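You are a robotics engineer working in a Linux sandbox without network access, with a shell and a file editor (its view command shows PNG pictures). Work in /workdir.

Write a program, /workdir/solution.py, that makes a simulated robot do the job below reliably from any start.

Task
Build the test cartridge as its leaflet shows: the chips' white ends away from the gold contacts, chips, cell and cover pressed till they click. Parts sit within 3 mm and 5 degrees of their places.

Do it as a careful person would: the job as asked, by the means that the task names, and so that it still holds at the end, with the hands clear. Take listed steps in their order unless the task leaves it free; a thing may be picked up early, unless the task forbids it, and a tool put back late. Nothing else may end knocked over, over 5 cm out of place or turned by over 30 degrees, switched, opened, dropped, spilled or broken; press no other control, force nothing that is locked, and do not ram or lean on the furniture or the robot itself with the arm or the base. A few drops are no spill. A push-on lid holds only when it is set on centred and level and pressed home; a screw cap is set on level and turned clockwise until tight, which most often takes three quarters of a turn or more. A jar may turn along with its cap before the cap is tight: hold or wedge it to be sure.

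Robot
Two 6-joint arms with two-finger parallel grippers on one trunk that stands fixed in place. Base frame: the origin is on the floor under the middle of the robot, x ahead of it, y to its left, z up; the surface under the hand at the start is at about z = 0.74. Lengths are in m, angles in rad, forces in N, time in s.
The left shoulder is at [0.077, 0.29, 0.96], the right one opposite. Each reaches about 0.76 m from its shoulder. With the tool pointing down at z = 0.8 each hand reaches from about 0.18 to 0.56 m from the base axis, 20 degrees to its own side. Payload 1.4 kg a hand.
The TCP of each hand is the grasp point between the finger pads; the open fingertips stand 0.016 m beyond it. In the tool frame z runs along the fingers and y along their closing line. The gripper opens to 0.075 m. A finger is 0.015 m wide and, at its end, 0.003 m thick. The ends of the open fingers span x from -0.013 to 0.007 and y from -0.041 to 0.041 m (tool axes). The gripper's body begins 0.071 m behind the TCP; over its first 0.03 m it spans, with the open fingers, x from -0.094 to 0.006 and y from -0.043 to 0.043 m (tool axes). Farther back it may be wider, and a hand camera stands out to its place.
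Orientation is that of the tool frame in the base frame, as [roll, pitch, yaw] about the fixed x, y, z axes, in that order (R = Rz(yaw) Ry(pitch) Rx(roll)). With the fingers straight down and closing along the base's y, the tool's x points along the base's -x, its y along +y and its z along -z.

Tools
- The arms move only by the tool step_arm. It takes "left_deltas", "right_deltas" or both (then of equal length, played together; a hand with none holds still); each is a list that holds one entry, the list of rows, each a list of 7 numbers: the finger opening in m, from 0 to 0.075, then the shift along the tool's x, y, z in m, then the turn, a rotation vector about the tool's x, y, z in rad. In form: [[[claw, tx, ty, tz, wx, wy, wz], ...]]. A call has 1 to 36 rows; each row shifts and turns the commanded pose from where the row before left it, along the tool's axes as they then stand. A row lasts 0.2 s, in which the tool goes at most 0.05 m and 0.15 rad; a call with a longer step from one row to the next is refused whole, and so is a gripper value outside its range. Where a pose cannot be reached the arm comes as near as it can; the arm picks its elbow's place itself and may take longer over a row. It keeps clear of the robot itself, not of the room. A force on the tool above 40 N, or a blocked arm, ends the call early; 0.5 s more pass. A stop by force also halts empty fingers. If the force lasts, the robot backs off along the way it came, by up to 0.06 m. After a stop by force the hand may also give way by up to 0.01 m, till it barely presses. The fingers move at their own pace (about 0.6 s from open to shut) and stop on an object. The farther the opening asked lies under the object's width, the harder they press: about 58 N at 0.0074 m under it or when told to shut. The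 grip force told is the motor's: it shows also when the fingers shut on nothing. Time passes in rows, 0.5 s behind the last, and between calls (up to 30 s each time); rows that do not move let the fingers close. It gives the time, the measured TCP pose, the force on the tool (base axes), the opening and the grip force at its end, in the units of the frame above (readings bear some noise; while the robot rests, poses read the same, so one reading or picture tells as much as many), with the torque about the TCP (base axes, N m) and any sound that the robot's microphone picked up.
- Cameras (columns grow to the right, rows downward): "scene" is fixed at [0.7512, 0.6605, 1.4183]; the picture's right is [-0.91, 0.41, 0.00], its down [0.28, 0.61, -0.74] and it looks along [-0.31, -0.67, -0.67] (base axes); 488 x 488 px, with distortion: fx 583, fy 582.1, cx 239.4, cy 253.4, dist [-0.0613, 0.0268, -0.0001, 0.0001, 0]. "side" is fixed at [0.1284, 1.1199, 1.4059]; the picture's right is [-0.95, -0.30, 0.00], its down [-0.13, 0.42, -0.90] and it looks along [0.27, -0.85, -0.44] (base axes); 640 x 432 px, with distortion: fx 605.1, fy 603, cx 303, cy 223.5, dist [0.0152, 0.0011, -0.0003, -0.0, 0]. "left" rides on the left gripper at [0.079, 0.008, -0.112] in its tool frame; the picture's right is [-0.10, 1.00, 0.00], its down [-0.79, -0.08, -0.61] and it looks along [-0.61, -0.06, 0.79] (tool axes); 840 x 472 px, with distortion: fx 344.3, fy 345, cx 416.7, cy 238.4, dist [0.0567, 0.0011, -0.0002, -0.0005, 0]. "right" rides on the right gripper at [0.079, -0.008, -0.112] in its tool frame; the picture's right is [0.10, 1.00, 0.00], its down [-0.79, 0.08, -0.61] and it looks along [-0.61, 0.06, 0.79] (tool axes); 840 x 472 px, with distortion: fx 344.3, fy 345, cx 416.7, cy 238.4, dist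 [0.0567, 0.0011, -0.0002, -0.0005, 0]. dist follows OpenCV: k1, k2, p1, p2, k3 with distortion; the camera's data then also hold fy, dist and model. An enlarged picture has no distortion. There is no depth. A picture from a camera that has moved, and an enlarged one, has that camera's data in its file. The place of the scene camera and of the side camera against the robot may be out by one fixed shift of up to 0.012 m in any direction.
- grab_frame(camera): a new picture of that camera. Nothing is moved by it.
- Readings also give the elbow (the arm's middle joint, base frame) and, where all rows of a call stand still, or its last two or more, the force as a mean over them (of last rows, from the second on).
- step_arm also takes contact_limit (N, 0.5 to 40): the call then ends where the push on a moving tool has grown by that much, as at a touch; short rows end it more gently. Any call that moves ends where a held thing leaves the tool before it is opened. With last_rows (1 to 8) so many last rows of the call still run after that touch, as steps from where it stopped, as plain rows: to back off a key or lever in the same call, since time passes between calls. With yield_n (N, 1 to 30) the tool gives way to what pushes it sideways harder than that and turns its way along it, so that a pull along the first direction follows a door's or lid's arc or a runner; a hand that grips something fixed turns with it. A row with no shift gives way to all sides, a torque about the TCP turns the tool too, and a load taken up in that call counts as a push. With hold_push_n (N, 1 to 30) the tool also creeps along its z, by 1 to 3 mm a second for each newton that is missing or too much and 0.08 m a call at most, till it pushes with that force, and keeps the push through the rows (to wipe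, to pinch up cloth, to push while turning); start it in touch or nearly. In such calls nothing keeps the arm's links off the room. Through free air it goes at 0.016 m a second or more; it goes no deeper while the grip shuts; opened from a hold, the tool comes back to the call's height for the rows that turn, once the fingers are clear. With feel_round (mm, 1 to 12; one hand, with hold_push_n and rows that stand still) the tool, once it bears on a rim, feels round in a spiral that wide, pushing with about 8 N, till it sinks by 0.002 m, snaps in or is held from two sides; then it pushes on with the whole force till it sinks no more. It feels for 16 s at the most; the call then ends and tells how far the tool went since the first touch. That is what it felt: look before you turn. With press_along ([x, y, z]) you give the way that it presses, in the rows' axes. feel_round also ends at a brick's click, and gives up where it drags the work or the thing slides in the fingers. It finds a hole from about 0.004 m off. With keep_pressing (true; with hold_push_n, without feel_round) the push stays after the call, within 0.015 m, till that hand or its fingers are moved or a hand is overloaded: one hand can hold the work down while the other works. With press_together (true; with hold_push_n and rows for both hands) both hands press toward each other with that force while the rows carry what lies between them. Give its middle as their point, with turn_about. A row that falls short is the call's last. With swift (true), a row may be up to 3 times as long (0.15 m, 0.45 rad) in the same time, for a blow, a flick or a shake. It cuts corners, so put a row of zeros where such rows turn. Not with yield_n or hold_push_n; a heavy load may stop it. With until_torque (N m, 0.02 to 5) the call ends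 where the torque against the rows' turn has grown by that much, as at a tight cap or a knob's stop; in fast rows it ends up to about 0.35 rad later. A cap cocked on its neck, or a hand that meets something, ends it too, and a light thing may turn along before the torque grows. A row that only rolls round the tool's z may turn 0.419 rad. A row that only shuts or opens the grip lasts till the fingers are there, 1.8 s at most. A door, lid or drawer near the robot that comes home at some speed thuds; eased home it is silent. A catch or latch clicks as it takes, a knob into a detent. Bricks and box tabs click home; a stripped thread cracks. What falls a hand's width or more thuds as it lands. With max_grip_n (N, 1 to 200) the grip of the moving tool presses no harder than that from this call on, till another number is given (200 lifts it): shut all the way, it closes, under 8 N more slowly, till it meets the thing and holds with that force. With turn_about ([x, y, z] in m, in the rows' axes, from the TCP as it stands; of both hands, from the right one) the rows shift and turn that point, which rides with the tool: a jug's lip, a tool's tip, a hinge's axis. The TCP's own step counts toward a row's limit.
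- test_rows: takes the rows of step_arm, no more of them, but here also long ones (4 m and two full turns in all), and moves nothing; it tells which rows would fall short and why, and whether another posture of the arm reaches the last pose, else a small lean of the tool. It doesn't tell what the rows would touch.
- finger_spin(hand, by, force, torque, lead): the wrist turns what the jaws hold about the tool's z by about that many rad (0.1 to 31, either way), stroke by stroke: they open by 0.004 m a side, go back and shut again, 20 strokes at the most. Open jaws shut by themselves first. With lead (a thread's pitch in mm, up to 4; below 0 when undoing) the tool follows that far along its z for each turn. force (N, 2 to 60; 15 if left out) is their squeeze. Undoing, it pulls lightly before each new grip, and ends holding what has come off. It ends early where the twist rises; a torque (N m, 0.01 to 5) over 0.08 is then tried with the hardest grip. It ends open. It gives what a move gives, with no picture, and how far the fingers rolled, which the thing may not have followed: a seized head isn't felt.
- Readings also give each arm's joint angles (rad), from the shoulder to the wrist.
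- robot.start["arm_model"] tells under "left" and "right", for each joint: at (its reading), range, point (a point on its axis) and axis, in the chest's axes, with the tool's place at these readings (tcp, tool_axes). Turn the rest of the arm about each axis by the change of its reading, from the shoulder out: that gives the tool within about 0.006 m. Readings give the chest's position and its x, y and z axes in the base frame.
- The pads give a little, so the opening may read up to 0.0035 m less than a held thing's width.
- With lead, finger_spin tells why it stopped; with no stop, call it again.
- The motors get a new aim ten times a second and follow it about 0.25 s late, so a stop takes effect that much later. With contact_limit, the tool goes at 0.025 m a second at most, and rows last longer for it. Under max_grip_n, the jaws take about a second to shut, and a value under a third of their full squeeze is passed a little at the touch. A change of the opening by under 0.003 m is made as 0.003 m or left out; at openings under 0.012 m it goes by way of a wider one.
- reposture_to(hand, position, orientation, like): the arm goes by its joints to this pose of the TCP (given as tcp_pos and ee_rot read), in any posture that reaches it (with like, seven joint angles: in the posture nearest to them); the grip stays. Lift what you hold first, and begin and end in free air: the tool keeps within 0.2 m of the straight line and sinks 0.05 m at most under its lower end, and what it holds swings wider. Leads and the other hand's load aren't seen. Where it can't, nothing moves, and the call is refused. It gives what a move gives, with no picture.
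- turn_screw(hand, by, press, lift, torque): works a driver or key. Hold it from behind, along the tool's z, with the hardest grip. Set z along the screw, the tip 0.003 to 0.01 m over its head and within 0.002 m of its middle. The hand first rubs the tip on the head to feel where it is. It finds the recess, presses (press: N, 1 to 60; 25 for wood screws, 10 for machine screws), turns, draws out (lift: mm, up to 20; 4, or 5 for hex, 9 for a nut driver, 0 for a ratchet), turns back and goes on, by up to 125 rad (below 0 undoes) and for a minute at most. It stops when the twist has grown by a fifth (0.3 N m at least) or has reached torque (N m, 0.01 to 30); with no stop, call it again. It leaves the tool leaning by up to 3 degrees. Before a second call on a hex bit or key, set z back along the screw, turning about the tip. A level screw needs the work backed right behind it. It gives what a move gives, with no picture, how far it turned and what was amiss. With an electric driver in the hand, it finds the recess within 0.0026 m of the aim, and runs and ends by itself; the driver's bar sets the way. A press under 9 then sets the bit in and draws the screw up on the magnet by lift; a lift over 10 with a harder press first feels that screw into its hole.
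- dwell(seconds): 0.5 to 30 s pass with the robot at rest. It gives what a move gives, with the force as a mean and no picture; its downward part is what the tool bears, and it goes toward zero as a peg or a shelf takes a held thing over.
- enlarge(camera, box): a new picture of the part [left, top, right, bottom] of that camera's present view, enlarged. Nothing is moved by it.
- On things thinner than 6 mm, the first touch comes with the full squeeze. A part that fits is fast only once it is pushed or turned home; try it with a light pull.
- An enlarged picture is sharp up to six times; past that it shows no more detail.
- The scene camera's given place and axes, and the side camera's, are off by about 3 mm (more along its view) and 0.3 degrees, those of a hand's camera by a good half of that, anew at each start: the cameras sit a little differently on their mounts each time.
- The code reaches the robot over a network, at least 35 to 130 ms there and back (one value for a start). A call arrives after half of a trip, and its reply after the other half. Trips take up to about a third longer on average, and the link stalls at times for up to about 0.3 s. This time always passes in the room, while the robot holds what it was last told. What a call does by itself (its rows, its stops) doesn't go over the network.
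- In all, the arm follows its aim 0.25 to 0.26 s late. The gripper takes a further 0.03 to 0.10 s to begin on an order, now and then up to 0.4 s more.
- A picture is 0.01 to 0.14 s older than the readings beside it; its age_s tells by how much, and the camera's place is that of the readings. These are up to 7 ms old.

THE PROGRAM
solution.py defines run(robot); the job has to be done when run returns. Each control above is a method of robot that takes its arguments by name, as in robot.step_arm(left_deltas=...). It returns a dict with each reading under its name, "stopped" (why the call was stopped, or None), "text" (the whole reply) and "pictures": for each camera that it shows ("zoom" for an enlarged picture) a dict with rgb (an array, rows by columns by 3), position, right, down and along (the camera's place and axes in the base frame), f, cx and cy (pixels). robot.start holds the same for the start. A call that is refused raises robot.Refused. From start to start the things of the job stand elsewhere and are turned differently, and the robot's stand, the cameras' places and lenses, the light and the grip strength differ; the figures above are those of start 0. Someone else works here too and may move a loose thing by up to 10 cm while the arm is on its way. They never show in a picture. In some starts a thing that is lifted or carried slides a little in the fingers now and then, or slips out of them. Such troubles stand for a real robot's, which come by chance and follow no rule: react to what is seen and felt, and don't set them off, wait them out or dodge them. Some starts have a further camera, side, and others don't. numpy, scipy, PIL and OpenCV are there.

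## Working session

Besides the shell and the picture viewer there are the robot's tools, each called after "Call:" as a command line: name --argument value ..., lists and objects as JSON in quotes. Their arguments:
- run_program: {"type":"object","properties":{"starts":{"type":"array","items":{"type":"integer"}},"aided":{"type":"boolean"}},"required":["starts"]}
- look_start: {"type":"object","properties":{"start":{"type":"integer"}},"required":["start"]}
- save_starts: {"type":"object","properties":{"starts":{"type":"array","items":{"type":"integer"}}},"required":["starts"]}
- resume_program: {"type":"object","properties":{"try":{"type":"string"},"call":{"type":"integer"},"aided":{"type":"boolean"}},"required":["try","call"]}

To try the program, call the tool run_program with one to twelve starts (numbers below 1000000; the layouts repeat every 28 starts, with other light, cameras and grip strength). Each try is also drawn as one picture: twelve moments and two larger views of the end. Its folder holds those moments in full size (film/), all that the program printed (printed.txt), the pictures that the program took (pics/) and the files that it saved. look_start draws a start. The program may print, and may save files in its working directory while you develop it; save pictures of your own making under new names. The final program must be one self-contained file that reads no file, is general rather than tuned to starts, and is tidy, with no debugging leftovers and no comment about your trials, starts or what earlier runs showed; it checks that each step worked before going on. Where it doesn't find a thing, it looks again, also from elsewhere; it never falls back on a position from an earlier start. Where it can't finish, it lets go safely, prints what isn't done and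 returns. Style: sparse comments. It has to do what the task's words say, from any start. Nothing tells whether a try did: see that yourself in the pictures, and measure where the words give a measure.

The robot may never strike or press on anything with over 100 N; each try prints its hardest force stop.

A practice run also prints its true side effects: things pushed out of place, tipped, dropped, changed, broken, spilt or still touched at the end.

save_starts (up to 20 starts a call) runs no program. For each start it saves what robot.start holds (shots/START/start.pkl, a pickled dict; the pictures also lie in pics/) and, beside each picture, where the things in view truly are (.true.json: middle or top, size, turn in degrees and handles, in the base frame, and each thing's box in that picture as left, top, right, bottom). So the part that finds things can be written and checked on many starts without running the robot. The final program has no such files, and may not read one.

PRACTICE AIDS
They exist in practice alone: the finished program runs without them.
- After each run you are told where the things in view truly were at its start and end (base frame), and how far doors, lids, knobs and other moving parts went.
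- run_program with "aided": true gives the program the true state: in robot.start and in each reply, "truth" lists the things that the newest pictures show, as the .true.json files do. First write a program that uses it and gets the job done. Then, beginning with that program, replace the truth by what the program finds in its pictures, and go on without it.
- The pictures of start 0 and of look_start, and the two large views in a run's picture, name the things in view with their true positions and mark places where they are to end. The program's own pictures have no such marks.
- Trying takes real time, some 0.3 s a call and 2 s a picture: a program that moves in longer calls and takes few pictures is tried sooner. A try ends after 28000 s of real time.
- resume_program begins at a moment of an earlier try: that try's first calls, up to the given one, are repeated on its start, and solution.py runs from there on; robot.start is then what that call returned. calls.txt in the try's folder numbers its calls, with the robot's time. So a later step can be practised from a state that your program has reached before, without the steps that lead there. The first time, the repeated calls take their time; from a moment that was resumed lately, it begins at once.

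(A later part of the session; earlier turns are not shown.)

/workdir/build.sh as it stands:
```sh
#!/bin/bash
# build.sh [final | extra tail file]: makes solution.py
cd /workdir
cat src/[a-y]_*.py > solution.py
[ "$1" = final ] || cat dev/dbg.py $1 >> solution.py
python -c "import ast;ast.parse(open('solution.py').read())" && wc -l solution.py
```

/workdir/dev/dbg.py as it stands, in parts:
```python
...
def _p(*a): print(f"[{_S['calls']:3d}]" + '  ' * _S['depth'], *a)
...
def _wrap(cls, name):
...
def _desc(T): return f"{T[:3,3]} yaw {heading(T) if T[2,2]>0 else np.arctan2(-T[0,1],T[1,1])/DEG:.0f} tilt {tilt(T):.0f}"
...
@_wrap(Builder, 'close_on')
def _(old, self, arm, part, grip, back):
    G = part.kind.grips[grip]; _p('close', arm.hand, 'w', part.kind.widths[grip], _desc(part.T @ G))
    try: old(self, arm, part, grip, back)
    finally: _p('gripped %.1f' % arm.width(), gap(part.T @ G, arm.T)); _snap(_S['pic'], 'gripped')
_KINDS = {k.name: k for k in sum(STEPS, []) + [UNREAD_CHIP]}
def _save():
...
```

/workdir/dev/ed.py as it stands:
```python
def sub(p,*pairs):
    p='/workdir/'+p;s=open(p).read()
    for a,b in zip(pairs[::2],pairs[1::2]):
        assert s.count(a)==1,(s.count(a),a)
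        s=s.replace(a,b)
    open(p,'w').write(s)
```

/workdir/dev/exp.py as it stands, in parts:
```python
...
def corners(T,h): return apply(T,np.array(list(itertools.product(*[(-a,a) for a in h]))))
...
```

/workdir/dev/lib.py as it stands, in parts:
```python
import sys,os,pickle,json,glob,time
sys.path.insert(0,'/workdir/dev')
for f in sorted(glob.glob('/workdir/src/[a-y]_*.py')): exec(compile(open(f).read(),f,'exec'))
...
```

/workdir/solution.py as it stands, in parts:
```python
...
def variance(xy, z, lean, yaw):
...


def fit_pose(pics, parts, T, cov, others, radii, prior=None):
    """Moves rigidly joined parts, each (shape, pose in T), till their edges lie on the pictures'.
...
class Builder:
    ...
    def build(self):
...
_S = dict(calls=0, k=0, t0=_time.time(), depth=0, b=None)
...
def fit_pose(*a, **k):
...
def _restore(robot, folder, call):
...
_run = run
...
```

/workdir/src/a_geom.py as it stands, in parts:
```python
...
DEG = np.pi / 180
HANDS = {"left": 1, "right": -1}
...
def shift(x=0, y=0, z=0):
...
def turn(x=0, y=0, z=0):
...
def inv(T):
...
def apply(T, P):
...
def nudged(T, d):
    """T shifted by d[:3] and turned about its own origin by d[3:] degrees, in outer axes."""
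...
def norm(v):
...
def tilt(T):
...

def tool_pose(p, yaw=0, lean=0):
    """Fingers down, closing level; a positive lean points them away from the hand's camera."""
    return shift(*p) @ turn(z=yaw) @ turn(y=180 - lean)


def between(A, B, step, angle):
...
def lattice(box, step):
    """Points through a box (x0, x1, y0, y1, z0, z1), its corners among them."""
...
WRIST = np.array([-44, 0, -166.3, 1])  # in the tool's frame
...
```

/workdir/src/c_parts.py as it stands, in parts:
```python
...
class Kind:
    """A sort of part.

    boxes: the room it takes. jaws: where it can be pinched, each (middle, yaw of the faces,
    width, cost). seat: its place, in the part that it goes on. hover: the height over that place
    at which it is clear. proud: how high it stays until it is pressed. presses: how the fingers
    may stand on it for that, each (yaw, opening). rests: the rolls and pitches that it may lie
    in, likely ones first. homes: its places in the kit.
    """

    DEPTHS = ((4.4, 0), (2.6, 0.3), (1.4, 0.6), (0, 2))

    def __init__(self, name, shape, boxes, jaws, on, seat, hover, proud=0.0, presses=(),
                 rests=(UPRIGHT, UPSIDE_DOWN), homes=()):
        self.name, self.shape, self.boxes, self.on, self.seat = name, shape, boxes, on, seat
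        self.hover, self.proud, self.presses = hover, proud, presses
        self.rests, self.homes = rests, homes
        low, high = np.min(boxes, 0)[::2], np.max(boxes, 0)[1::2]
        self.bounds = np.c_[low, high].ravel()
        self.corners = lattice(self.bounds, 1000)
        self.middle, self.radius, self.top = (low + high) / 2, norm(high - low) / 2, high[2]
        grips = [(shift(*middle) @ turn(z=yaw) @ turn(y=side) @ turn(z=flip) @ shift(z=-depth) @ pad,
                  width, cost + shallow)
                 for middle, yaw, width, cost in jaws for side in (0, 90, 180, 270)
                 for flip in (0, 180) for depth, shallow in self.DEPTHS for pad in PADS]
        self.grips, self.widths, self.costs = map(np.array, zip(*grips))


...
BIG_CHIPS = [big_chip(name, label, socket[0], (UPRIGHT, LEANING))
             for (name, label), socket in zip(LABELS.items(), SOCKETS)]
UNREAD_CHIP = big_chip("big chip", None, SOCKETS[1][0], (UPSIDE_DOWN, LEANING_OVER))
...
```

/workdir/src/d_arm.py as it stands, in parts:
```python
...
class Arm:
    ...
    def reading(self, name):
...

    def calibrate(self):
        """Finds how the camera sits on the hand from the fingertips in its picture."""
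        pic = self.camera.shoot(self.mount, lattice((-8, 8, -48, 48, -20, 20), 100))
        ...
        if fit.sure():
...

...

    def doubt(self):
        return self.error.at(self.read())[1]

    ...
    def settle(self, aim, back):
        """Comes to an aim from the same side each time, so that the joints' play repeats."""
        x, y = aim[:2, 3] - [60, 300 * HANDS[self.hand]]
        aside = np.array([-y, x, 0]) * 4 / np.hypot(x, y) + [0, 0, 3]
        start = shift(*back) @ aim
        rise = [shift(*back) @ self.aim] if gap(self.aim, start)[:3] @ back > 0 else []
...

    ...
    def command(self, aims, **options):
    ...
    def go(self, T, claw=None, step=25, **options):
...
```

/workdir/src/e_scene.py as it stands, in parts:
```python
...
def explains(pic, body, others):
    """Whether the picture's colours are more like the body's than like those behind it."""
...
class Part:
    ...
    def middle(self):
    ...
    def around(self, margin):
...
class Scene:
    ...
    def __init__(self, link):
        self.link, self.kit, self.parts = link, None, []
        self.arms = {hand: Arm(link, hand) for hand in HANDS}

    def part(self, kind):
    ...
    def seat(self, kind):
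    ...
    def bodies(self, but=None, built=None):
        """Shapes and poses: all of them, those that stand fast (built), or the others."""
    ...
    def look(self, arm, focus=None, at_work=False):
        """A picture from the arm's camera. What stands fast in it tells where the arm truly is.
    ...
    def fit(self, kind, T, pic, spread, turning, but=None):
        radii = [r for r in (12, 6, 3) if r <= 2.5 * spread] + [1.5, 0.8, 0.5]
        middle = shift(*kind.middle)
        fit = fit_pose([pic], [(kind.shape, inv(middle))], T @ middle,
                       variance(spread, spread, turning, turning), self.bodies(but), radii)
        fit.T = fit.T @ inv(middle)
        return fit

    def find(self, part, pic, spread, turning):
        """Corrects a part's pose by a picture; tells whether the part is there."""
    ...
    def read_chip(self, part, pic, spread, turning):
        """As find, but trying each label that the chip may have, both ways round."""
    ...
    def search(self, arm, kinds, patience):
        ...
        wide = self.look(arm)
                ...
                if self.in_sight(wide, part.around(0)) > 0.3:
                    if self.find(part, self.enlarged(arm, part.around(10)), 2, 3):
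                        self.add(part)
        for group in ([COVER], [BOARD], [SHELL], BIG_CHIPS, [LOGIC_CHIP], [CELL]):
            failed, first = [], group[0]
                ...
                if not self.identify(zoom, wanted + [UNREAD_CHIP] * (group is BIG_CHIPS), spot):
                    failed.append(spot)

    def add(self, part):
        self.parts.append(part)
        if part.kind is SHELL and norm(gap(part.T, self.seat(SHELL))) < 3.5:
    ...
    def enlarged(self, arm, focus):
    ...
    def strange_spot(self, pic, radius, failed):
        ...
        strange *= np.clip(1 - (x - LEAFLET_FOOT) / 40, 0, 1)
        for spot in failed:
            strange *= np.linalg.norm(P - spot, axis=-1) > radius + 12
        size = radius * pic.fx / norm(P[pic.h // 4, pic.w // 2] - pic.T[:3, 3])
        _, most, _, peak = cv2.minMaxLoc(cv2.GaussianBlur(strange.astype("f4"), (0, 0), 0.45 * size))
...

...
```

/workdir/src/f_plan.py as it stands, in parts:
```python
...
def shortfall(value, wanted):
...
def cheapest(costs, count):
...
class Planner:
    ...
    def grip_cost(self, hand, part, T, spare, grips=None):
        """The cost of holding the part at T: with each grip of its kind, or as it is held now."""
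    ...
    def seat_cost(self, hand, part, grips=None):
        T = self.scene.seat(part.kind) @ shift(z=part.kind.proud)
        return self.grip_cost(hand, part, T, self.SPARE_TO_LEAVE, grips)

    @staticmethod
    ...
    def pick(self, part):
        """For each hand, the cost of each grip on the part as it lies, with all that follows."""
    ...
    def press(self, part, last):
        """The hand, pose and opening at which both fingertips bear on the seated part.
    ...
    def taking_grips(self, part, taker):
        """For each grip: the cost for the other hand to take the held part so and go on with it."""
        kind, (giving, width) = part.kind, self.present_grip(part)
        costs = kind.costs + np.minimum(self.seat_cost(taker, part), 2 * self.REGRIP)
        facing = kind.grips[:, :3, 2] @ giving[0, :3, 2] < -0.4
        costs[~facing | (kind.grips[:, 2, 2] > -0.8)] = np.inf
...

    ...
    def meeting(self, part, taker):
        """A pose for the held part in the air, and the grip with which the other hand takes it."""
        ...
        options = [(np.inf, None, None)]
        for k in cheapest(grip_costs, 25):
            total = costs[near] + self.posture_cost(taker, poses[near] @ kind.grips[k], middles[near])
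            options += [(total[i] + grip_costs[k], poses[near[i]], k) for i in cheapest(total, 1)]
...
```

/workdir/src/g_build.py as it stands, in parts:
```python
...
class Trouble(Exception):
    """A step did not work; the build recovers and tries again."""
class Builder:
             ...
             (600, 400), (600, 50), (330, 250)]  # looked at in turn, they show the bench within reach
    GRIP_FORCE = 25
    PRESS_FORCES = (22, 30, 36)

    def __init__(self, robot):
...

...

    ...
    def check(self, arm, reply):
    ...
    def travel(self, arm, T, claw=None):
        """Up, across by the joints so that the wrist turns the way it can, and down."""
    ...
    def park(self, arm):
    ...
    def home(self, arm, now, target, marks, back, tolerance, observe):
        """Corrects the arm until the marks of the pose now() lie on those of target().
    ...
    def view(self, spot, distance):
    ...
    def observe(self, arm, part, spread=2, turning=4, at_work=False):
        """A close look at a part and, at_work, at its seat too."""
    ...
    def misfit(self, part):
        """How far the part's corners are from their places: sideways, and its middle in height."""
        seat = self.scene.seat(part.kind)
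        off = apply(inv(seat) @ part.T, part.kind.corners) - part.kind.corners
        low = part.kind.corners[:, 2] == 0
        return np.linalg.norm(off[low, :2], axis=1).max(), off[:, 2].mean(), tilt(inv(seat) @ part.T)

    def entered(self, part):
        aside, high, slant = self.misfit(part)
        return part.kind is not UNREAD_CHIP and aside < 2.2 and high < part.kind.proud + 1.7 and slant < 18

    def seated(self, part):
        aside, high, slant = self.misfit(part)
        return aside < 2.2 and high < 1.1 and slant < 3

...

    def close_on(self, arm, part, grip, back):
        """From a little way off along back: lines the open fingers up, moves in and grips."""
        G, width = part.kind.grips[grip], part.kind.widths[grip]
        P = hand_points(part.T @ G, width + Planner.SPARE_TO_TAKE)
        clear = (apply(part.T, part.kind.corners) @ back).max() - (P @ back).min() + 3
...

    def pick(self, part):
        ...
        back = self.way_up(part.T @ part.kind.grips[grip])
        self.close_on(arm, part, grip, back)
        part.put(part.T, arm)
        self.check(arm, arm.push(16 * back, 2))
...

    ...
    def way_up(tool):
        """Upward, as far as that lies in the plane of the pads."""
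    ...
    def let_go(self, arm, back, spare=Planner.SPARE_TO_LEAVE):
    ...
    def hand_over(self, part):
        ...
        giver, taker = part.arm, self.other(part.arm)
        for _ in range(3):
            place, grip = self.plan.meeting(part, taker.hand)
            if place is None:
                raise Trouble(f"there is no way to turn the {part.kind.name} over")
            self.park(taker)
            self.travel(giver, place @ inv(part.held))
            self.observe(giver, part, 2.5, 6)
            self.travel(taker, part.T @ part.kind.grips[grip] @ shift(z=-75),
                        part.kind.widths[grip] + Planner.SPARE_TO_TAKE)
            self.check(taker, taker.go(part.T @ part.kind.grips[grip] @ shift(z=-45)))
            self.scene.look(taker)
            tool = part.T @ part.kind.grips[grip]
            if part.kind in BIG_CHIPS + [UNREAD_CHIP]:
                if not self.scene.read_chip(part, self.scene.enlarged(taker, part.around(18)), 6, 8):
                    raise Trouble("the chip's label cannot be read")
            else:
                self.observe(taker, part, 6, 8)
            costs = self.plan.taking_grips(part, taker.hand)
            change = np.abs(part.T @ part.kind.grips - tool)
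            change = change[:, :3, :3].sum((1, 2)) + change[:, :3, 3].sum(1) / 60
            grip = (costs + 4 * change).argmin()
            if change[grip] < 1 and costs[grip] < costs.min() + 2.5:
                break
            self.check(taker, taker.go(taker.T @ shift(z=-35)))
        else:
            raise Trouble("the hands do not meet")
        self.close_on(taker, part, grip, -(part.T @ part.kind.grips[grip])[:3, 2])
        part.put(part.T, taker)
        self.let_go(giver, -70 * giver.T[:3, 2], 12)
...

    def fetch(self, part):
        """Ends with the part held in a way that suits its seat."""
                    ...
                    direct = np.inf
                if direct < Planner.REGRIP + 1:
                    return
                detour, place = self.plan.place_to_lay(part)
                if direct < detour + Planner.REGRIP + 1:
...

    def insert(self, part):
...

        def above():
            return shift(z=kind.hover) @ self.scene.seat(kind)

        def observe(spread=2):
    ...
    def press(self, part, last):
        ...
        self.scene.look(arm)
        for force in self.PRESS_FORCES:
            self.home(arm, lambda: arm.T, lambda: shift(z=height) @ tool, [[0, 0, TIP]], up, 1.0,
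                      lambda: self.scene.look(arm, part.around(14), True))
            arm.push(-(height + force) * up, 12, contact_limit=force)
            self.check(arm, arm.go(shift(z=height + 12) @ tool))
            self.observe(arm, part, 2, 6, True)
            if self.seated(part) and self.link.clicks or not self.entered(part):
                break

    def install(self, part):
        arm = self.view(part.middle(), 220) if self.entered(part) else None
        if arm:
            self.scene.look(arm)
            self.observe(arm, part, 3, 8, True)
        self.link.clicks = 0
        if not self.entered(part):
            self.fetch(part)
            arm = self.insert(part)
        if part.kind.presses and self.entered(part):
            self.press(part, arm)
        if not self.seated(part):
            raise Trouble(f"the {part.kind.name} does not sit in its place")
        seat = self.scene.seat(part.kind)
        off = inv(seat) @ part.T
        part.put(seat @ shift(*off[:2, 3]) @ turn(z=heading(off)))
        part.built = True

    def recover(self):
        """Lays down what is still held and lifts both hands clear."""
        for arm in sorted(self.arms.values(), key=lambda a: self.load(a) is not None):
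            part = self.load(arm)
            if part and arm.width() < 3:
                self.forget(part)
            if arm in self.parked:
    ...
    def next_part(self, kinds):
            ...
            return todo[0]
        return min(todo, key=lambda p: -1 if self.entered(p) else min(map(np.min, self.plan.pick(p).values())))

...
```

```bash
cd /workdir && cat dev/plantest.py dev/t_press.py && tail -40 runs/020_start0/printed.txt | cut -c1-220
```

```text
from lib import *
def truth_of(n):
    out={}
    for f in glob.glob(f'/workdir/shots/{n}/pics/*.true.json'):
        for t in json.load(open(f))['things']: out[t['name']]=t
    return out
KINDS={'cartridge board':BOARD,'logic chip':LOGIC_CHIP,'coin cell':CELL,'cartridge cover':COVER,**{k.name:k for k in BIG_CHIPS}}
def truth_pose(t):
    k=KINDS[t['name']];c=np.array(t['centre'])*1000
    return shift(*c)@turn(z=t['yaw']+90)@turn(x=180 if t['tilt']>90 else 0)@shift(z=-k.top/2)
def truth_kit(t):
    c=np.array(t['coin cell']['centre'])*1000;return shift(c[0]+45,c[1]+195,751)
class Rob:
    def __init__(s,n): s.start=pickle.load(open(f'/workdir/shots/{n}/start.pkl','rb'))
def desc(G): 
    lean=np.arcsin(np.clip(G[2,0],-1,1))/DEG
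    return 'yaw%4d lean%4d'%(np.arctan2(-G[0,1],G[1,1])/DEG,-lean)
if __name__=='__main__':
  for n in map(int,sys.argv[1:]):
    t=truth_of(n);S=Scene(Link(Rob(n)));S.kit=truth_kit(t);pl=Planner(S)
    S.parts=[Part(SHELL,S.seat(SHELL))]+[Part(k,truth_pose(t[m])) for m,k in KINDS.items()]
    for step in STEPS[1:]:
        for k in step:
            t0=time.time();p=S.part(k);out='%2d %-13s'%(n,k.name)
            for it in range(3):
                tot=pl.pick(p);h=min(tot,key=lambda h:tot[h].min());g=tot[h].argmin()
                out+=' PICK %s %.1f w%d %s'%(h[0],tot[h][g],k.widths[g],desc(p.T@k.grips[g]))
                if not np.isfinite(tot[h][g]): out+=' FAIL';break
                a=S.arms[h];a.T=p.T@k.grips[g];S.link.readings[h+'_gripper_width']=(k.widths[g]-1)/1000;p.put(p.T,a)
                d=pl.seat_cost(h,p,pl.present_grip(p))[0];v,place=pl.place_to_lay(p)
                if not np.isfinite(min(d,v)):
                    h2=[x for x in HANDS if x!=h][0];H,g=pl.meeting(p,h2)
                    if H is None: out+=' NO MEETING';break
                    out+=' MEET %s'%apply(H,k.middle).astype(int);h=h2
                    a=S.arms[h];a.T=H@k.grips[g];S.link.readings[h+'_gripper_width']=(k.widths[g]-1)/1000;p.put(H,a)
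                    d=pl.seat_cost(h,p,pl.present_grip(p))[0];v,place=pl.place_to_lay(p)
                if d<v+4: out+=' SEAT %s %.1f w%d %s'%(h[0],d,k.widths[g],desc(S.seat(k)@k.grips[g]));break
                out+=' LAY %s %d'%(place[:2,3].astype(int),heading(place));p.put(place)
            p.put(S.seat(k));p.built=True
            if k.presses and np.isfinite(d): h,T,w=pl.press(p,a);out+=' PRESS %s %s s%d'%(h[0],desc(T),norm((T@WRIST-p.T[:,3])[:2]))
            print(out,'(%.1fs)'%(time.time()-t0),flush=True)
YAW, LEAN, OPEN = -90, 25, 22
def run(robot):
    b = _restore(robot, '015_start0', 106); sc = b.scene
    part = sc.part(BIG_CHIPS[0]); L, R = b.arms['left'], b.arms['right']
    seat = sc.seat(part.kind); c = apply(seat, [0, 0, 6])
    tool = seat @ shift(z=10) @ turn(z=YAW) @ pad_pose(LEAN, 0.3); _p(_desc(tool), ease('left', tool))
    corner = apply(inv(tool) @ seat, [0, 0, 10])
    up = np.array([0, 0, 1.0]); height = 9
    b.travel(L, shift(z=height + 10) @ tool, OPEN); sc.look(L)
    Tv = tool_pose(c + [-60, -100, 38], 55, 50); _p('ease', ease('right', Tv))
    b.travel(R, Tv, 75); sc.look(R)
    def side(tag):
        pic = sc.look(R, part.around(8)); ok = sc.find(part, pic, 2, 8)
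        cv2.imwrite(f'side{_S["calls"]}.jpg', pic.rgb[:, :, ::-1])
        _p(tag, ok, gap(seat, part.T), 'tip', apply(inv(seat) @ L.T, corner), 'over', gap(L.read(), L.aim)[:3], 'F', np.array(L.reading('wrist_force')))
    b.home(L, lambda: L.T, lambda: shift(z=height) @ tool, [corner], up, 1.0, lambda: sc.look(L, part.around(14)))
    side('hover')
    for d in (6, 3, 3, 3, 3, 3, 3, 3, 3, 3):
        r = L.push(-d * up, 2); side(f'push {d}')
        if 'heard' in r['text'] or r['stopped']: break
    L.go(shift(z=height + 12) @ tool); side('released')
[515]   gripped 7.3 [ 0.6 -0.3 -1.3  0.1 -0.3 -0.3]
[517]   find logic chip False [0. 0. 0. 0. 0. 0.] 0.00 0
[518]   find logic chip False [0. 0. 0. 0. 0. 0.] 0.00 0
Trouble: the logic chip is not where it was
[518] RECOVER t=753 real=1473
[519]   SET_ASIDE logic chip [523.3   0.6 799.1] yaw 1 tilt 34 t=755 real=1477
[520]     STOP stopped in row 12 (left hand): the force on the tool changed by as much as was asked; the 
[523] search left [456.5  20.6 891.2] yaw -15 tilt 165
[525] find logic chip False [-0.2  0.5 -1.9 -1.8  3.2 -2.5] 0.40 32
[526] identify logic chip [ 647.6 -202.3  740. ] False (1.2s)
[527] identify logic chip [583.8 230.1 751. ] False (1.6s)
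[528] identify logic chip [497.  187.6 751. ] False (1.3s)
[529] identify logic chip [583.2 172.6 751. ] False (1.6s)
[530] identify logic chip [491.8 132.9 751. ] False (1.5s)
[531] search left [ 316.4  141.8 1005.5] yaw -1 tilt 160
[533] find logic chip True [ -1.8   0.5  -0.3 -12.4   1.1   0.2] 0.55 63
[533] FOUND logic chip [ 489.  -103.8  757.5] yaw 0 tilt 12
[533] PICK logic chip [ 489.  -103.8  757.5] yaw 0 tilt 12 t=776 real=1522
[537]   find logic chip False [ 3.2 -6.4 -2.1 -6.9 -4.   1.5] 0.09 13
[538]   find logic chip False [ 1.7  2.1 -0.6 36.9  5.3  1.9] 0.46 45
Trouble: the logic chip is not where it was
[538] RECOVER t=784 real=1534
[541] search right [ 439.2 -101.1  902.1] yaw 1 tilt 175
[543] find logic chip False [-1.3 -0.9  0.1 -0.4 -4.8  0. ] 0.26 49
[544] identify logic chip [532.4  51.3 751. ] False (1.2s)
[545] identify logic chip [497.3 249.7 751. ] False (1.5s)
[546] identify logic chip [ 651.1 -180.6  740. ] False (1.3s)
[547] identify logic chip [491.  190.1 751. ] False (1.8s)
[548] identify logic chip [491.3 134.7 751. ] False (1.9s)
[550] search left [ 315.8  142.3 1003.4] yaw -1 tilt 161
[552] find logic chip True [ -1.6   0.2  -0.4 -14.3   1.5  -1.2] 0.57 63
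[552] FOUND logic chip [ 489.1 -104.   757.4] yaw -1 tilt 14
[552] PICK logic chip [ 489.1 -104.   757.4] yaw -1 tilt 14 t=812 real=1579
[556]   find logic chip False [ 2.3 -3.2 -3.9  0.6  0.7  2.2] 0.10 11
[557]   find logic chip False [ 3.1  0.7 -0.7 30.6 -4.8 -0.8] 0.45 24
Trouble: the logic chip is not where it was
Giving up: the logic chip is not where it was
[557] RECOVER t=821 real=1591
Not fitted: logic chip, coin cell, cover
[559] real 1596 {'step_arm': 1131, 'enlarge': 305, 'grab_frame': 79} cpu 87
```

```bash
cd /workdir && cat > /tmp/e1.py <<'EOF'
import sys; sys.path.insert(0,'/workdir/dev')
from ed import sub
sub('src/c_parts.py',"DEPTHS = ((4.4, 0), (2.6, 0.3), (1.4, 0.6), (0, 2))","DEPTHS = ((4.4, 0), (2.1, 0.4), (1.2, 0.9), (0, 2))")
sub('src/d_arm.py','''    def calibrate(self):''','''    def lift_force(self):
        return self.reading("wrist_force")[2]

    def calibrate(self):''')
sub('src/f_plan.py','''        T = self.scene.seat(part.kind) @ shift(z=part.kind.proud)
        return self.grip_cost(hand, part, T, self.SPARE_TO_LEAVE, grips)
''','''        """The cost of pushing the part home with each grip, or of setting it on with a given one."""
        kind = part.kind
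        T = self.scene.seat(kind) @ shift(z=kind.proud * (1 if grips else 0.5))
        askew = (T @ (grips[0] if grips else kind.grips))[:, :2] @ WRIST - T[:2, 3]
        return (self.grip_cost(hand, part, T, self.SPARE_TO_LEAVE, grips)
                + bool(kind.presses) * (np.linalg.norm(askew, axis=1) / 75) ** 2)
''',
'''        costs = kind.costs + np.minimum(self.seat_cost(taker, part), 2 * self.REGRIP)
''','''        costs = kind.costs + 4 * shortfall(-kind.grips[:, 2, 2], 0.95)
        if kind is not UNREAD_CHIP:
            costs += np.minimum(self.seat_cost(taker, part), self.REGRIP)
''',
'''        for k in cheapest(grip_costs, 25):
''','''        for k in cheapest(grip_costs, None):
            if grip_costs[k] + costs.min() > min(option[0] for option in options) - 1:
                break
''')
sub('src/g_build.py',
'''        for _ in range(3):
            place, grip = self.plan.meeting(part, taker.hand)
            if place is None:
                raise Trouble(f"there is no way to turn the {part.kind.name} over")
            self.park(taker)
            self.travel(giver, place @ inv(part.held))
            self.observe(giver, part, 2.5, 6)
            self.travel(taker, part.T @ part.kind.grips[grip] @ shift(z=-75),
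                        part.kind.widths[grip] + Planner.SPARE_TO_TAKE)
            self.check(taker, taker.go(part.T @ part.kind.grips[grip] @ shift(z=-45)))
            self.scene.look(taker)
            tool = part.T @ part.kind.grips[grip]
            if part.kind in BIG_CHIPS + [UNREAD_CHIP]:
                if not self.scene.read_chip(part, self.scene.enlarged(taker, part.around(18)), 6, 8):
                    raise Trouble("the chip's label cannot be read")
            else:
                self.observe(taker, part, 6, 8)
            costs = self.plan.taking_grips(part, taker.hand)
            change = np.abs(part.T @ part.kind.grips - tool)
            change = change[:, :3, :3].sum((1, 2)) + change[:, :3, 3].sum(1) / 60
            grip = (costs + 4 * change).argmin()
            if change[grip] < 1 and costs[grip] < costs.min() + 2.5:
                break
            self.check(taker, taker.go(taker.T @ shift(z=-35)))
        else:
            raise Trouble("the hands do not meet")
        self.close_on(taker, part, grip, -(part.T @ part.kind.grips[grip])[:3, 2])
''','''        place, grip = self.plan.meeting(part, taker.hand)
        if place is None:
            raise Trouble(f"there is no way to turn the {part.kind.name} over")
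        G, width = part.kind.grips[grip], part.kind.widths[grip]
        self.travel(giver, place @ inv(part.held))
        self.observe(giver, part, 2.5, 6)
        self.travel(taker, part.T @ G @ shift(z=-75), width + Planner.SPARE_TO_TAKE)
        self.check(taker, taker.go(part.T @ G @ shift(z=-45)))
        self.scene.look(taker)
        if part.kind in BIG_CHIPS + [UNREAD_CHIP]:
            supposed = part.T
            if not self.scene.read_chip(part, self.scene.enlarged(taker, part.around(18)), 6, 8):
                raise Trouble("the chip's label cannot be read")
            if supposed[:3, 0] @ part.T[:3, 0] < 0:
                G = turn(z=180) @ G
        else:
            self.observe(taker, part, 6, 8)
        self.close_on(taker, part, G, width, -(part.T @ G)[:3, 2])
''',
'''    def close_on(self, arm, part, grip, back):
        """From a little way off along back: lines the open fingers up, moves in and grips."""
        G, width = part.kind.grips[grip], part.kind.widths[grip]
''','''    def close_on(self, arm, part, G, width, back):
        """From a little way off along back: lines the fingers up with grip G, moves in and shuts."""
''',
'''        self.close_on(arm, part, grip, back)
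''','''        self.close_on(arm, part, part.kind.grips[grip], part.kind.widths[grip], back)
''',
'''        for _ in range(3):
            self.pick(part)
''','''        for attempt in range(4):
            self.pick(part)
''',
'''                if direct < Planner.REGRIP + 1:
                    return
''','''                if direct < Planner.REGRIP + 1 + 3 * attempt:
                    return
''',
'''        def above():
            return shift(z=kind.hover) @ self.scene.seat(kind)
''','''        def above():
            return shift(*0.3 * arm.inward()[:2], kind.hover) @ self.scene.seat(kind)
''',
'''        for _ in range(3):
            out = self.home(arm, lambda: part.T, above, kind.corners[kind.corners[:, 2] == 0], up, 0.5, observe)
            arm.push(-(kind.hover + out - kind.proud + 2.5) * up, 4)
            observe()
            if self.entered(part):
                self.let_go(arm, 16 * self.way_up(arm.T))
                self.observe(arm, part, 2, 8, True)
                return arm
            self.check(arm, arm.push((kind.hover + 6) * up, 2))
        raise Trouble(f"the {kind.name} does not go in")
''','''        for force in self.PRESS_FORCES:
            out = self.home(arm, lambda: part.T, above, kind.feet, up, 0.5, observe)
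            arm.push(-(kind.hover + out - kind.proud + 2.5) * up, 4)
            observe()
            done = self.entered(part)
            if done and kind.presses:
                arm.grip(0, max_grip_n=self.FIRM_GRIP)
                clicked = self.bear_down(arm, part, force)
                observe()
                done = clicked or self.misfit(part)[1] < kind.proud or force == self.PRESS_FORCES[-1]
            if done:
                self.let_go(arm, 16 * self.way_up(arm.T))
                self.observe(arm, part, 2, 8, True)
                return arm
            self.check(arm, arm.push((kind.hover + 6) * up, 2))
        raise Trouble(f"the {kind.name} does not go in")

    def bear_down(self, arm, part, force):
        """Pushes on a part harder and harder till it clicks, and eases off again.

        Under load the soft arm lets the fingertips run outward and away from the wrist,
        so the push is slanted against that.
        """
        clicks, start, rest = self.link.clicks, arm.aim, arm.lift_force()
        aside = 0.25 * arm.inward()[:2] + ((arm.T @ WRIST)[:2] - part.T[:2, 3]) / 120
        way = np.r_[aside * min(1, 0.6 / norm(aside)), -1]
        for depth in (8, 4, 4, 4, 4, 4, 4):
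            stopped = arm.push(depth * way, 2)["stopped"]
            if stopped or self.link.clicks > clicks or arm.lift_force() - rest > force:
                break
        arm.command(between(arm.aim, start, 10, 5))
        return self.link.clicks > clicks
''',
'''            arm.push(-(height + force) * up, 12, contact_limit=force)
            self.check(arm, arm.go(shift(z=height + 12) @ tool))
            self.observe(arm, part, 2, 6, True)
            if self.seated(part) and self.link.clicks or not self.entered(part):
                break
''','''            arm.push(-(height - part.kind.proud + 2) * up, 3)
            self.bear_down(arm, part, force)
            self.check(arm, arm.go(shift(z=height + 12) @ tool))
            self.observe(arm, part, 2, 8, True)
            if self.seated(part) and self.link.clicks or not self.perched(part):
                break
''',
'''        arm = self.view(part.middle(), 220) if self.entered(part) else None
''','''        arm = self.view(part.middle(), 220) if self.perched(part) else None
''',
'''        if not self.entered(part):
            self.fetch(part)
            arm = self.insert(part)
        if part.kind.presses and self.entered(part):
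            self.press(part, arm)
''','''        if not self.perched(part):
            self.fetch(part)
            arm = self.insert(part)
        if part.kind.presses and self.perched(part) and not (self.link.clicks and self.seated(part)):
            self.press(part, arm)
''',
'''        low = part.kind.corners[:, 2] == 0
        return np.linalg.norm(off[low, :2], axis=1).max(), off[:, 2].mean(), tilt(inv(seat) @ part.T)
''','''        low = part.kind.corners[:, 2] == 0
        return np.linalg.norm(off[low, :2], axis=1).max(), off[:, 2].mean(), tilt(inv(seat) @ part.T)

    def perched(self, part):
        """Whether the part is in its place, even if it rocks there on what it has to snap past."""
        aside, high, slant = self.misfit(part)
        if part.kind.presses and part.kind is not UNREAD_CHIP:
            return aside < 2.2 + slant / 8 and high < part.kind.proud + 5 and slant < 35
        return self.entered(part)
''',
"-1 if self.entered(p) else","-1 if self.perched(p) else",
'''    GRIP_FORCE = 25
    PRESS_FORCES = (22, 30, 36)
''','''    GRIP_FORCE, FIRM_GRIP = 25, 45
    PRESS_FORCES = (22, 26, 32)
''')
sub('src/c_parts.py','''        self.corners = lattice(self.bounds, 1000)
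''','''        self.corners = lattice(self.bounds, 1000)
        self.feet = self.corners[self.corners[:, 2] == 0]
''')
sub('src/g_build.py','''        off = apply(inv(seat) @ part.T, part.kind.corners) - part.kind.corners
        low = part.kind.corners[:, 2] == 0
        return np.linalg.norm(off[low, :2], axis=1).max(), off[:, 2].mean(), tilt(inv(seat) @ part.T)
''','''        off = apply(inv(seat) @ part.T, part.kind.feet) - part.kind.feet
        return np.linalg.norm(off[:, :2], axis=1).max(), off[:, 2].mean(), tilt(inv(seat) @ part.T)
''')
sub('src/d_arm.py','''    def doubt(self):''','''    def inward(self):
        """The level direction from the tool to the shoulder."""
        way = np.r_[[60, 300 * HANDS[self.hand]] - self.T[:2, 3], 0]
        return way / norm(way)

    def doubt(self):''',
'''        x, y = aim[:2, 3] - [60, 300 * HANDS[self.hand]]
        aside = np.array([-y, x, 0]) * 4 / np.hypot(x, y) + [0, 0, 3]
''','''        aside = np.cross(self.inward(), [0, 0, 4]) + [0, 0, 3]
''')
sub('dev/dbg.py','''def _(old, self, arm, part, grip, back):
    G = part.kind.grips[grip]; _p('close', arm.hand, 'w', part.kind.widths[grip], _desc(part.T @ G))
    try: old(self, arm, part, grip, back)
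''','''def _(old, self, arm, part, G, width, back):
    _p('close', arm.hand, 'w', width, _desc(part.T @ G))
    try: old(self, arm, part, G, width, back)
''',
'''_KINDS = {''','''@_wrap(Builder, 'bear_down')
def _(old, self, arm, part, force):
    log, push = [], arm.push
    def p(*a, **k):
        r = push(*a, **k); log.append(str(np.array(arm.reading('wrist_force')).round())); return r
    arm.push = p; f0 = np.array(arm.reading('wrist_force')).round(); T0 = arm.T
    try: ok = old(self, arm, part, force)
    finally: del arm.push
    _p('bear', ok, f0, *log, 'grip %.0f' % arm.reading('grip_force'), _desc(T0)); return ok
_KINDS = {''')
EOF
python /tmp/e1.py && ./build.sh && cat dev/lib.py && cd dev && time python plantest.py 0 9 2>&1 | cut -c1-230
```

```text
1965 solution.py
import sys,os,pickle,json,glob,time
sys.path.insert(0,'/workdir/dev')
for f in sorted(glob.glob('/workdir/src/[a-y]_*.py')): exec(compile(open(f).read(),f,'exec'))
from mont import mont
np.set_printoptions(precision=2,suppress=True,linewidth=170)
def readpose(s,h): return pose(Rotation.from_euler('xyz',s[h+'_ee_rot']).as_matrix(),np.array(s[h+'_tcp_pos'])*1000)
def overlay(pic,bodies,count=None,scale=1):
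    d=Drawing(pic,bodies);e=d.outline(count or len(bodies),4)
    im=cv2.resize(pic.rgb[:,:,::-1],None,fx=scale,fy=scale).copy()
    for u,v in np.rint((e['uv']+.5)*scale-.5).astype(int): im[v,u]=(255,0,255)
    return im,np.clip(d.rgb[:,:,::-1],0,255).astype('u1')
def show(ims,cols=2,w=None): mont(ims,'/workdir/view/a.png',cols,w)
class Spy:
    "records every call and reply"
    def __init__(s,robot): s.robot=robot;s.start=robot.start;s.Refused=robot.Refused;s.log=[('start',{},robot.start)]
    def __getattr__(s,name):
        def call(**kw):
            r=getattr(s.robot,name)(**kw);s.log.append((name,kw,r));return r
        return call
    def note(s,tag,**kw): s.log.append(('note',dict(tag=tag,**kw),{}))
    def save(s): pickle.dump(s.log,open('log.pkl','wb'))
 0 board         PICK l 3.1 w38 yaw -90 lean  25 SEAT l 0.6 w38 yaw -90 lean  25 (0.3s)
 0 program chip  PICK l 2.3 w36 yaw -44 lean   0 SEAT l 1.9 w36 yaw  90 lean   0 PRESS l yaw -90 lean  20 s15 (0.2s)
 0 picture chip  PICK r 7.1 w36 yaw  21 lean   0 MEET [370 -50 861] LAY [380 -50] 45 PICK l 0.9 w36 yaw -45 lean  20 SEAT l 0.4 w36 yaw -90 lean  20 PRESS l yaw -90 lean  20 s15 (1.5s)
 0 memory chip   PICK l 7.1 w36 yaw   9 lean   0 MEET [370 -50 861] SEAT r 2.0 w15 yaw   0 lean  29 PRESS l yaw -90 lean  20 s15 (1.2s)
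 0 logic chip    PICK r 3.1 w26 yaw  90 lean  25 SEAT r 1.6 w26 yaw  90 lean  25 PRESS r yaw  90 lean  25 s32 (0.6s)
 0 coin cell     PICK r 2.6 w24 yaw  90 lean  25 SEAT r 1.1 w24 yaw  90 lean  25 PRESS r yaw  59 lean  20 s15 (0.3s)
 0 cover         PICK r 5.5 w58 yaw 135 lean -19 LAY [ 345 -155] 29 PICK l 0.9 w58 yaw -60 lean  20 SEAT l 0.8 w58 yaw -90 lean  20 PRESS l yaw   0 lean  20 s15 (0.7s)
 9 board         PICK l 5.3 w38 yaw  90 lean -35 LAY [345  95] -14 PICK r 0.5 w38 yaw  75 lean  15 SEAT r 0.1 w38 yaw  90 lean  15 (0.5s)
 9 program chip  PICK l 3.7 w15 yaw-114 lean   0 LAY [380 130] 29 PICK r 0.7 w15 yaw  29 lean  20 SEAT r 0.2 w15 yaw   0 lean  20 PRESS r yaw  90 lean  20 s15 (0.7s)
 9 picture chip  PICK l 10.5 w36 yaw   0 lean  40 MEET [370  50 861] LAY [380  60] -45 PICK r 0.7 w36 yaw  44 lean  20 SEAT r 0.2 w36 yaw  90 lean  20 PRESS r yaw  90 lean  20 s15 (1.1s)
 9 memory chip   PICK r 0.5 w36 yaw -59 lean  15 SEAT r 0.1 w36 yaw  90 lean  15 PRESS r yaw  90 lean  15 s1 (0.3s)
 9 logic chip    PICK r 1.3 w26 yaw  90 lean   9 SEAT r 0.1 w26 yaw  90 lean   9 PRESS r yaw  90 lean  15 s1 (0.2s)
 9 coin cell     PICK r 1.4 w24 yaw  90 lean   5 SEAT r 0.7 w24 yaw  90 lean   5 PRESS r yaw  90 lean  15 s1 (0.2s)
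 9 cover         PICK r 1.6 w58 yaw 100 lean   9 SEAT r 0.2 w58 yaw  90 lean   9 PRESS r yaw  90 lean  15 s1 (0.2s)
real	0m8.800s
user	0m14.743s
sys	0m0.339s
```

```bash
cd /workdir && cat > /tmp/e2.py <<'EOF'
import sys; sys.path.insert(0,'/workdir/dev')
from ed import sub
sub('src/a_geom.py','''def tool_pose(p,''','''def levelled(T):
    return nudged(T, np.r_[0, 0, 0, np.cross(np.sign(T[2, 2]) * T[:3, 2], [0, 0, 1]) / DEG])


def tool_pose(p,''')
sub('src/e_scene.py','''        radii = [r for r in (12, 6, 3) if r <= 2.5 * spread] + [1.5, 0.8, 0.5]
        middle = shift(*kind.middle)
        fit = fit_pose([pic], [(kind.shape, inv(middle))], T @ middle,
                       variance(spread, spread, turning, turning), self.bodies(but), radii)
        fit.T = fit.T @ inv(middle)
        return fit
''','''        """The best pose near T. Unless the part is held, a level one is preferred."""
        radii = [r for r in (12, 6, 3) if r <= 2.5 * spread] + [1.5, 0.8, 0.5]
        middle = shift(*kind.middle)
        guesses = [(T @ middle, turning, 0)]
        if abs(T[2, 2]) > 0.96 and not (but and but.arm):
            guesses.append((levelled(T @ middle), 0.8, 0.04))
        fits = [(fit_pose([pic], [(kind.shape, inv(middle))], guess, variance(spread, spread, lean, turning),
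                          self.bodies(but), radii), bonus) for guess, lean, bonus in guesses]
        fit = max(fits, key=lambda f: f[0].score + f[1])[0]
        fit.T = fit.T @ inv(middle)
        return fit
''',
'''                    if self.find(part, self.enlarged(arm, part.around(10)), 2, 3):
                        self.add(part)
''','''                    pic = self.enlarged(arm, part.around(10))
                    if self.find(part, pic, 2, 3) and explains(pic, (kind.shape, part.T), self.bodies()):
                        self.add(part)
''',
'''                    failed.append(spot)

''','''                    failed.append(spot)
            self.doubtful += failed

''',
'''        self.link, self.kit, self.parts = link, None, []
''','''        self.link, self.kit, self.parts = link, None, []
        self.doubtful = []  # spots that looked like a part but showed none
''',
'''        for spot in failed:
            strange *= np.linalg.norm(P - spot, axis=-1) > radius + 12
''','''        for spots, weight in ((failed, 0), (self.doubtful, 0.4)):
            if spots:
                near = cKDTree(spots).query(P[::4, ::4])[0] < radius + 12
                strange[cv2.resize(near.astype(np.uint8), (pic.w, pic.h)) > 0] *= weight
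''')
EOF
python /tmp/e2.py && cat > dev/t_res.py <<'EOF'
def run(robot):
    b = _restore(robot, FOLDER, CALL)
    b.prepare = lambda: None
    _B = Builder
    globals()['Builder'] = lambda robot: b
    try: _run(robot)
    finally: globals()['Builder'] = _B; _p('real %.0f' % (_time.time() - _S['t0']))
EOF
cat > res.sh <<'EOF'
#!/bin/bash
# res.sh folder call: builds a solution that goes on from a saved state
cd /workdir; (echo "FOLDER, CALL = '$1', $2"; cat dev/t_res.py) > /tmp/tail.py; ./build.sh /tmp/tail.py
EOF
chmod +x res.sh; ls runs/020_start0/s*.pkl | tr '\n' ' ' | sed 's#runs/020_start0/##g'; grep -n "\[34[0-9]\]\|\[35[0-9]\]" runs/020_start0/printed.txt | cut -c1-200; grep -n "Builder\." solution.py | head; ./res.sh 020_start0 347
```

```text
s016.pkl s030.pkl s044.pkl s058.pkl s068.pkl s075.pkl s087.pkl s094.pkl s097.pkl s105.pkl s118.pkl s133.pkl s145.pkl s177.pkl s192.pkl s193.pkl s200.pkl s212.pkl s220.pkl s223.pkl s230.pkl s245.pkl s252.pkl s255.pkl s262.pkl s287.pkl s288.pkl s295.pkl s308.pkl s323.pkl s337.pkl s347.pkl s361.pkl s370.pkl s384.pkl s394.pkl s407.pkl s417.pkl s419.pkl s432.pkl s444.pkl s446.pkl s458.pkl s473.pkl s475.pkl s498.pkl s500.pkl s518.pkl s519.pkl s533.pkl s538.pkl s552.pkl s557.pkl start.pkl 161:[344]   home 2 [1.9 0.4 2.2] [ 0.9 -0.2  0.1 -0.2 -0.2 -0. ] look 0.81
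162:[345]   *** heard: snap
163:[345]   STOP stopped in row 12 (left hand): the force on the tool changed by as much as was asked; the 
164:[347]   find picture chip True [ 0.1  0.1 -4.8 -0.8 -7.3  0.2] 0.86 283
165:[347] pressed [0.5 0.1 0.5]
166:[347] PICK logic chip [ 491.1 -103.6  758.6] yaw -1 tilt 1 t=554 real=1104
167:[351]   close right w 26.4 [ 490.7 -107.   780.6] yaw 90 tilt 155
168:[353]   find logic chip True [-0.  -0.3  0.3  0.1  0.1 -0. ] 0.59 136
169:[355]   find logic chip True [-0.  -0.   0.   0.3  0.  -0.1] 0.55 128
170:[355]   home 2 [-3.2  4.4  3.2] [-0.1  0.6 -0.6 -0.2  0.2 -0. ] look 0.77
171:[357]   look right zoom [0. 0. 0. 0. 0. 0.] 0.31 69
172:[357]   find logic chip True [-0.1  0.4  0.4  0.   0.1  0.2] 0.60 158
173:[358]   gripped 25.5 [-0.   0.3  0.2 -0.1  0.1 -0.2]
1987 solution.py
```

Call:
resume_program --try "020_start0" --call 347

```text
start 0: the program ran to its end; ended at 909 s after 291 calls; force stops 0; side effects: none; picture: runs/021_start0/film.png
truly, at the start (base frame, m): cartridge board middle [0.573, 0.205, 0.767], turned -90.0 degrees; program chip middle [0.508, 0.334, 0.745], turned 136.0 degrees; picture chip middle [0.398, -0.062, 0.745], turned -159.0 degrees; memory chip middle [0.401, 0.173, 0.745], turned 10.0 degrees; logic chip middle [0.48, -0.105, 0.763], turned -90.0 degrees; coin cell middle [0.48, -0.175, 0.763], turned -90.0 degrees; cartridge cover middle [0.591, -0.155, 0.761], turned -45.0 degrees; cartridge bottom shell middle [0.51, 0.02, 0.757], turned -90.0 degrees; cartridge kit board middle [0.525, 0.02, 0.751], turned -90.0 degrees
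truly, at the end (base frame, m): cartridge board middle [0.345, 0.022, 0.751], turned -90.0 degrees; program chip middle [0.35, 0.067, 0.754], turned -90.0 degrees; picture chip middle [0.35, 0.044, 0.754], turned -90.0 degrees; memory chip middle [0.35, 0.021, 0.754], turned -90.0 degrees; logic chip middle [0.349, 0.002, 0.754], turned -90.0 degrees; coin cell middle [0.351, -0.02, 0.754], turned -90.0 degrees; cartridge cover middle [0.345, 0.022, 0.753], turned -90.0 degrees; cartridge bottom shell middle [0.345, 0.022, 0.746], turned -91.0 degrees
uch as was asked; the 
[594] search left [309.   20.8 903.3] yaw -0 tilt 175
[596] FOUND cover [352.   19.6 770.3] yaw -0 tilt 179
[596] identify cover [361.8  14.3 740. ] True (1.1s)
[596] PICK cover [352.   19.6 770.3] yaw -0 tilt 179 t=828 real=1348
[598]   look left wide [0. 0. 0. 0. 0. 0.] 0.30 263
[599]   find cover False [ 2.4  4.7  0.8 -0.6 -0.8 -0.6] 0.25 90
[600]   find cover False [ 5.3  6.3 13.3 -1.2 -1.2 -0.7] 0.30 94
Trouble: the cover is not where it was
[600] RECOVER t=834 real=1356
[603] search left [304.7  19.5 904.6] yaw 0 tilt 175
[605] FOUND cover [351.8  19.4 770.1] yaw -0 tilt 179
[605] identify cover [361.6  14.1 740. ] True (1.0s)
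[605] PICK cover [351.8  19.4 770.1] yaw -0 tilt 179 t=845 real=1368
[607]   look left wide [0. 0. 0. 0. 0. 0.] 0.30 262
[608]   find cover False [ 2.8  4.9  1.  -0.8 -0.9 -0.7] 0.25 88
[609]   find cover False [ 5.5  6.4 13.5 -1.3 -1.3 -0.7] 0.30 89
Trouble: the cover is not where it was
[609] RECOVER t=851 real=1377
[612] search left [304.6  21.2 904.4] yaw -0 tilt 175
[614] FOUND cover [351.7  19.7 770.5] yaw -0 tilt 179
[614] identify cover [361.1  14.8 740. ] True (1.0s)
[614] PICK cover [351.7  19.7 770.5] yaw -0 tilt 179 t=862 real=1387
[616]   look left wide [0. 0. 0. 0. 0. 0.] 0.31 263
[617]   find cover False [ 4.9  5.7 10.3 -1.1 -1.1 -0.5] 0.25 98
[618]   find cover False [ 2.7  4.7 -0.7 -0.8 -1.  -0.7] 0.30 91
Trouble: the cover is not where it was
[618] RECOVER t=868 real=1396
[621] search left [303.3  20.3 904.5] yaw 0 tilt 175
[623] FOUND cover [351.5  19.5 770.9] yaw -0 tilt 179
[623] identify cover [361.2  14.9 740. ] True (1.2s)
[623] PICK cover [351.5  19.5 770.9] yaw -0 tilt 179 t=879 real=1409
[625]   look left wide [0. 0. 0. 0. 0. 0.] 0.31 263
[626]   find cover False [ 2.9  4.7  0.1 -0.9 -1.  -0.7] 0.25 93
[627]   find cover False [ 5.6  6.1 12.9 -1.2 -1.5 -0.8] 0.28 89
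Trouble: the cover is not where it was
[627] RECOVER t=886 real=1418
[630] search left [303.8  19.7 903.7] yaw 0 tilt 175
[632] FOUND cover [351.7  19.5 770.6] yaw -0 tilt 179
[632] identify cover [361.   14.8 740. ] True (1.2s)
[632] PICK cover [351.7  19.5 770.6] yaw -0 tilt 179 t=896 real=1429
[634]   look left wide [0. 0. 0. 0. 0. 0.] 0.31 263
[635]   find cover False [ 2.8  4.7  0.1 -0.9 -0.9 -0.8] 0.26 90
[636]   find cover False [ 5.5  6.2 12.4 -1.3 -1.3 -0.9] 0.29 89
Trouble: the cover is not where it was
Giving up: the cover is not where it was
[636] RECOVER t=903 real=1439
Not fitted: cover
[638] real 1444
```

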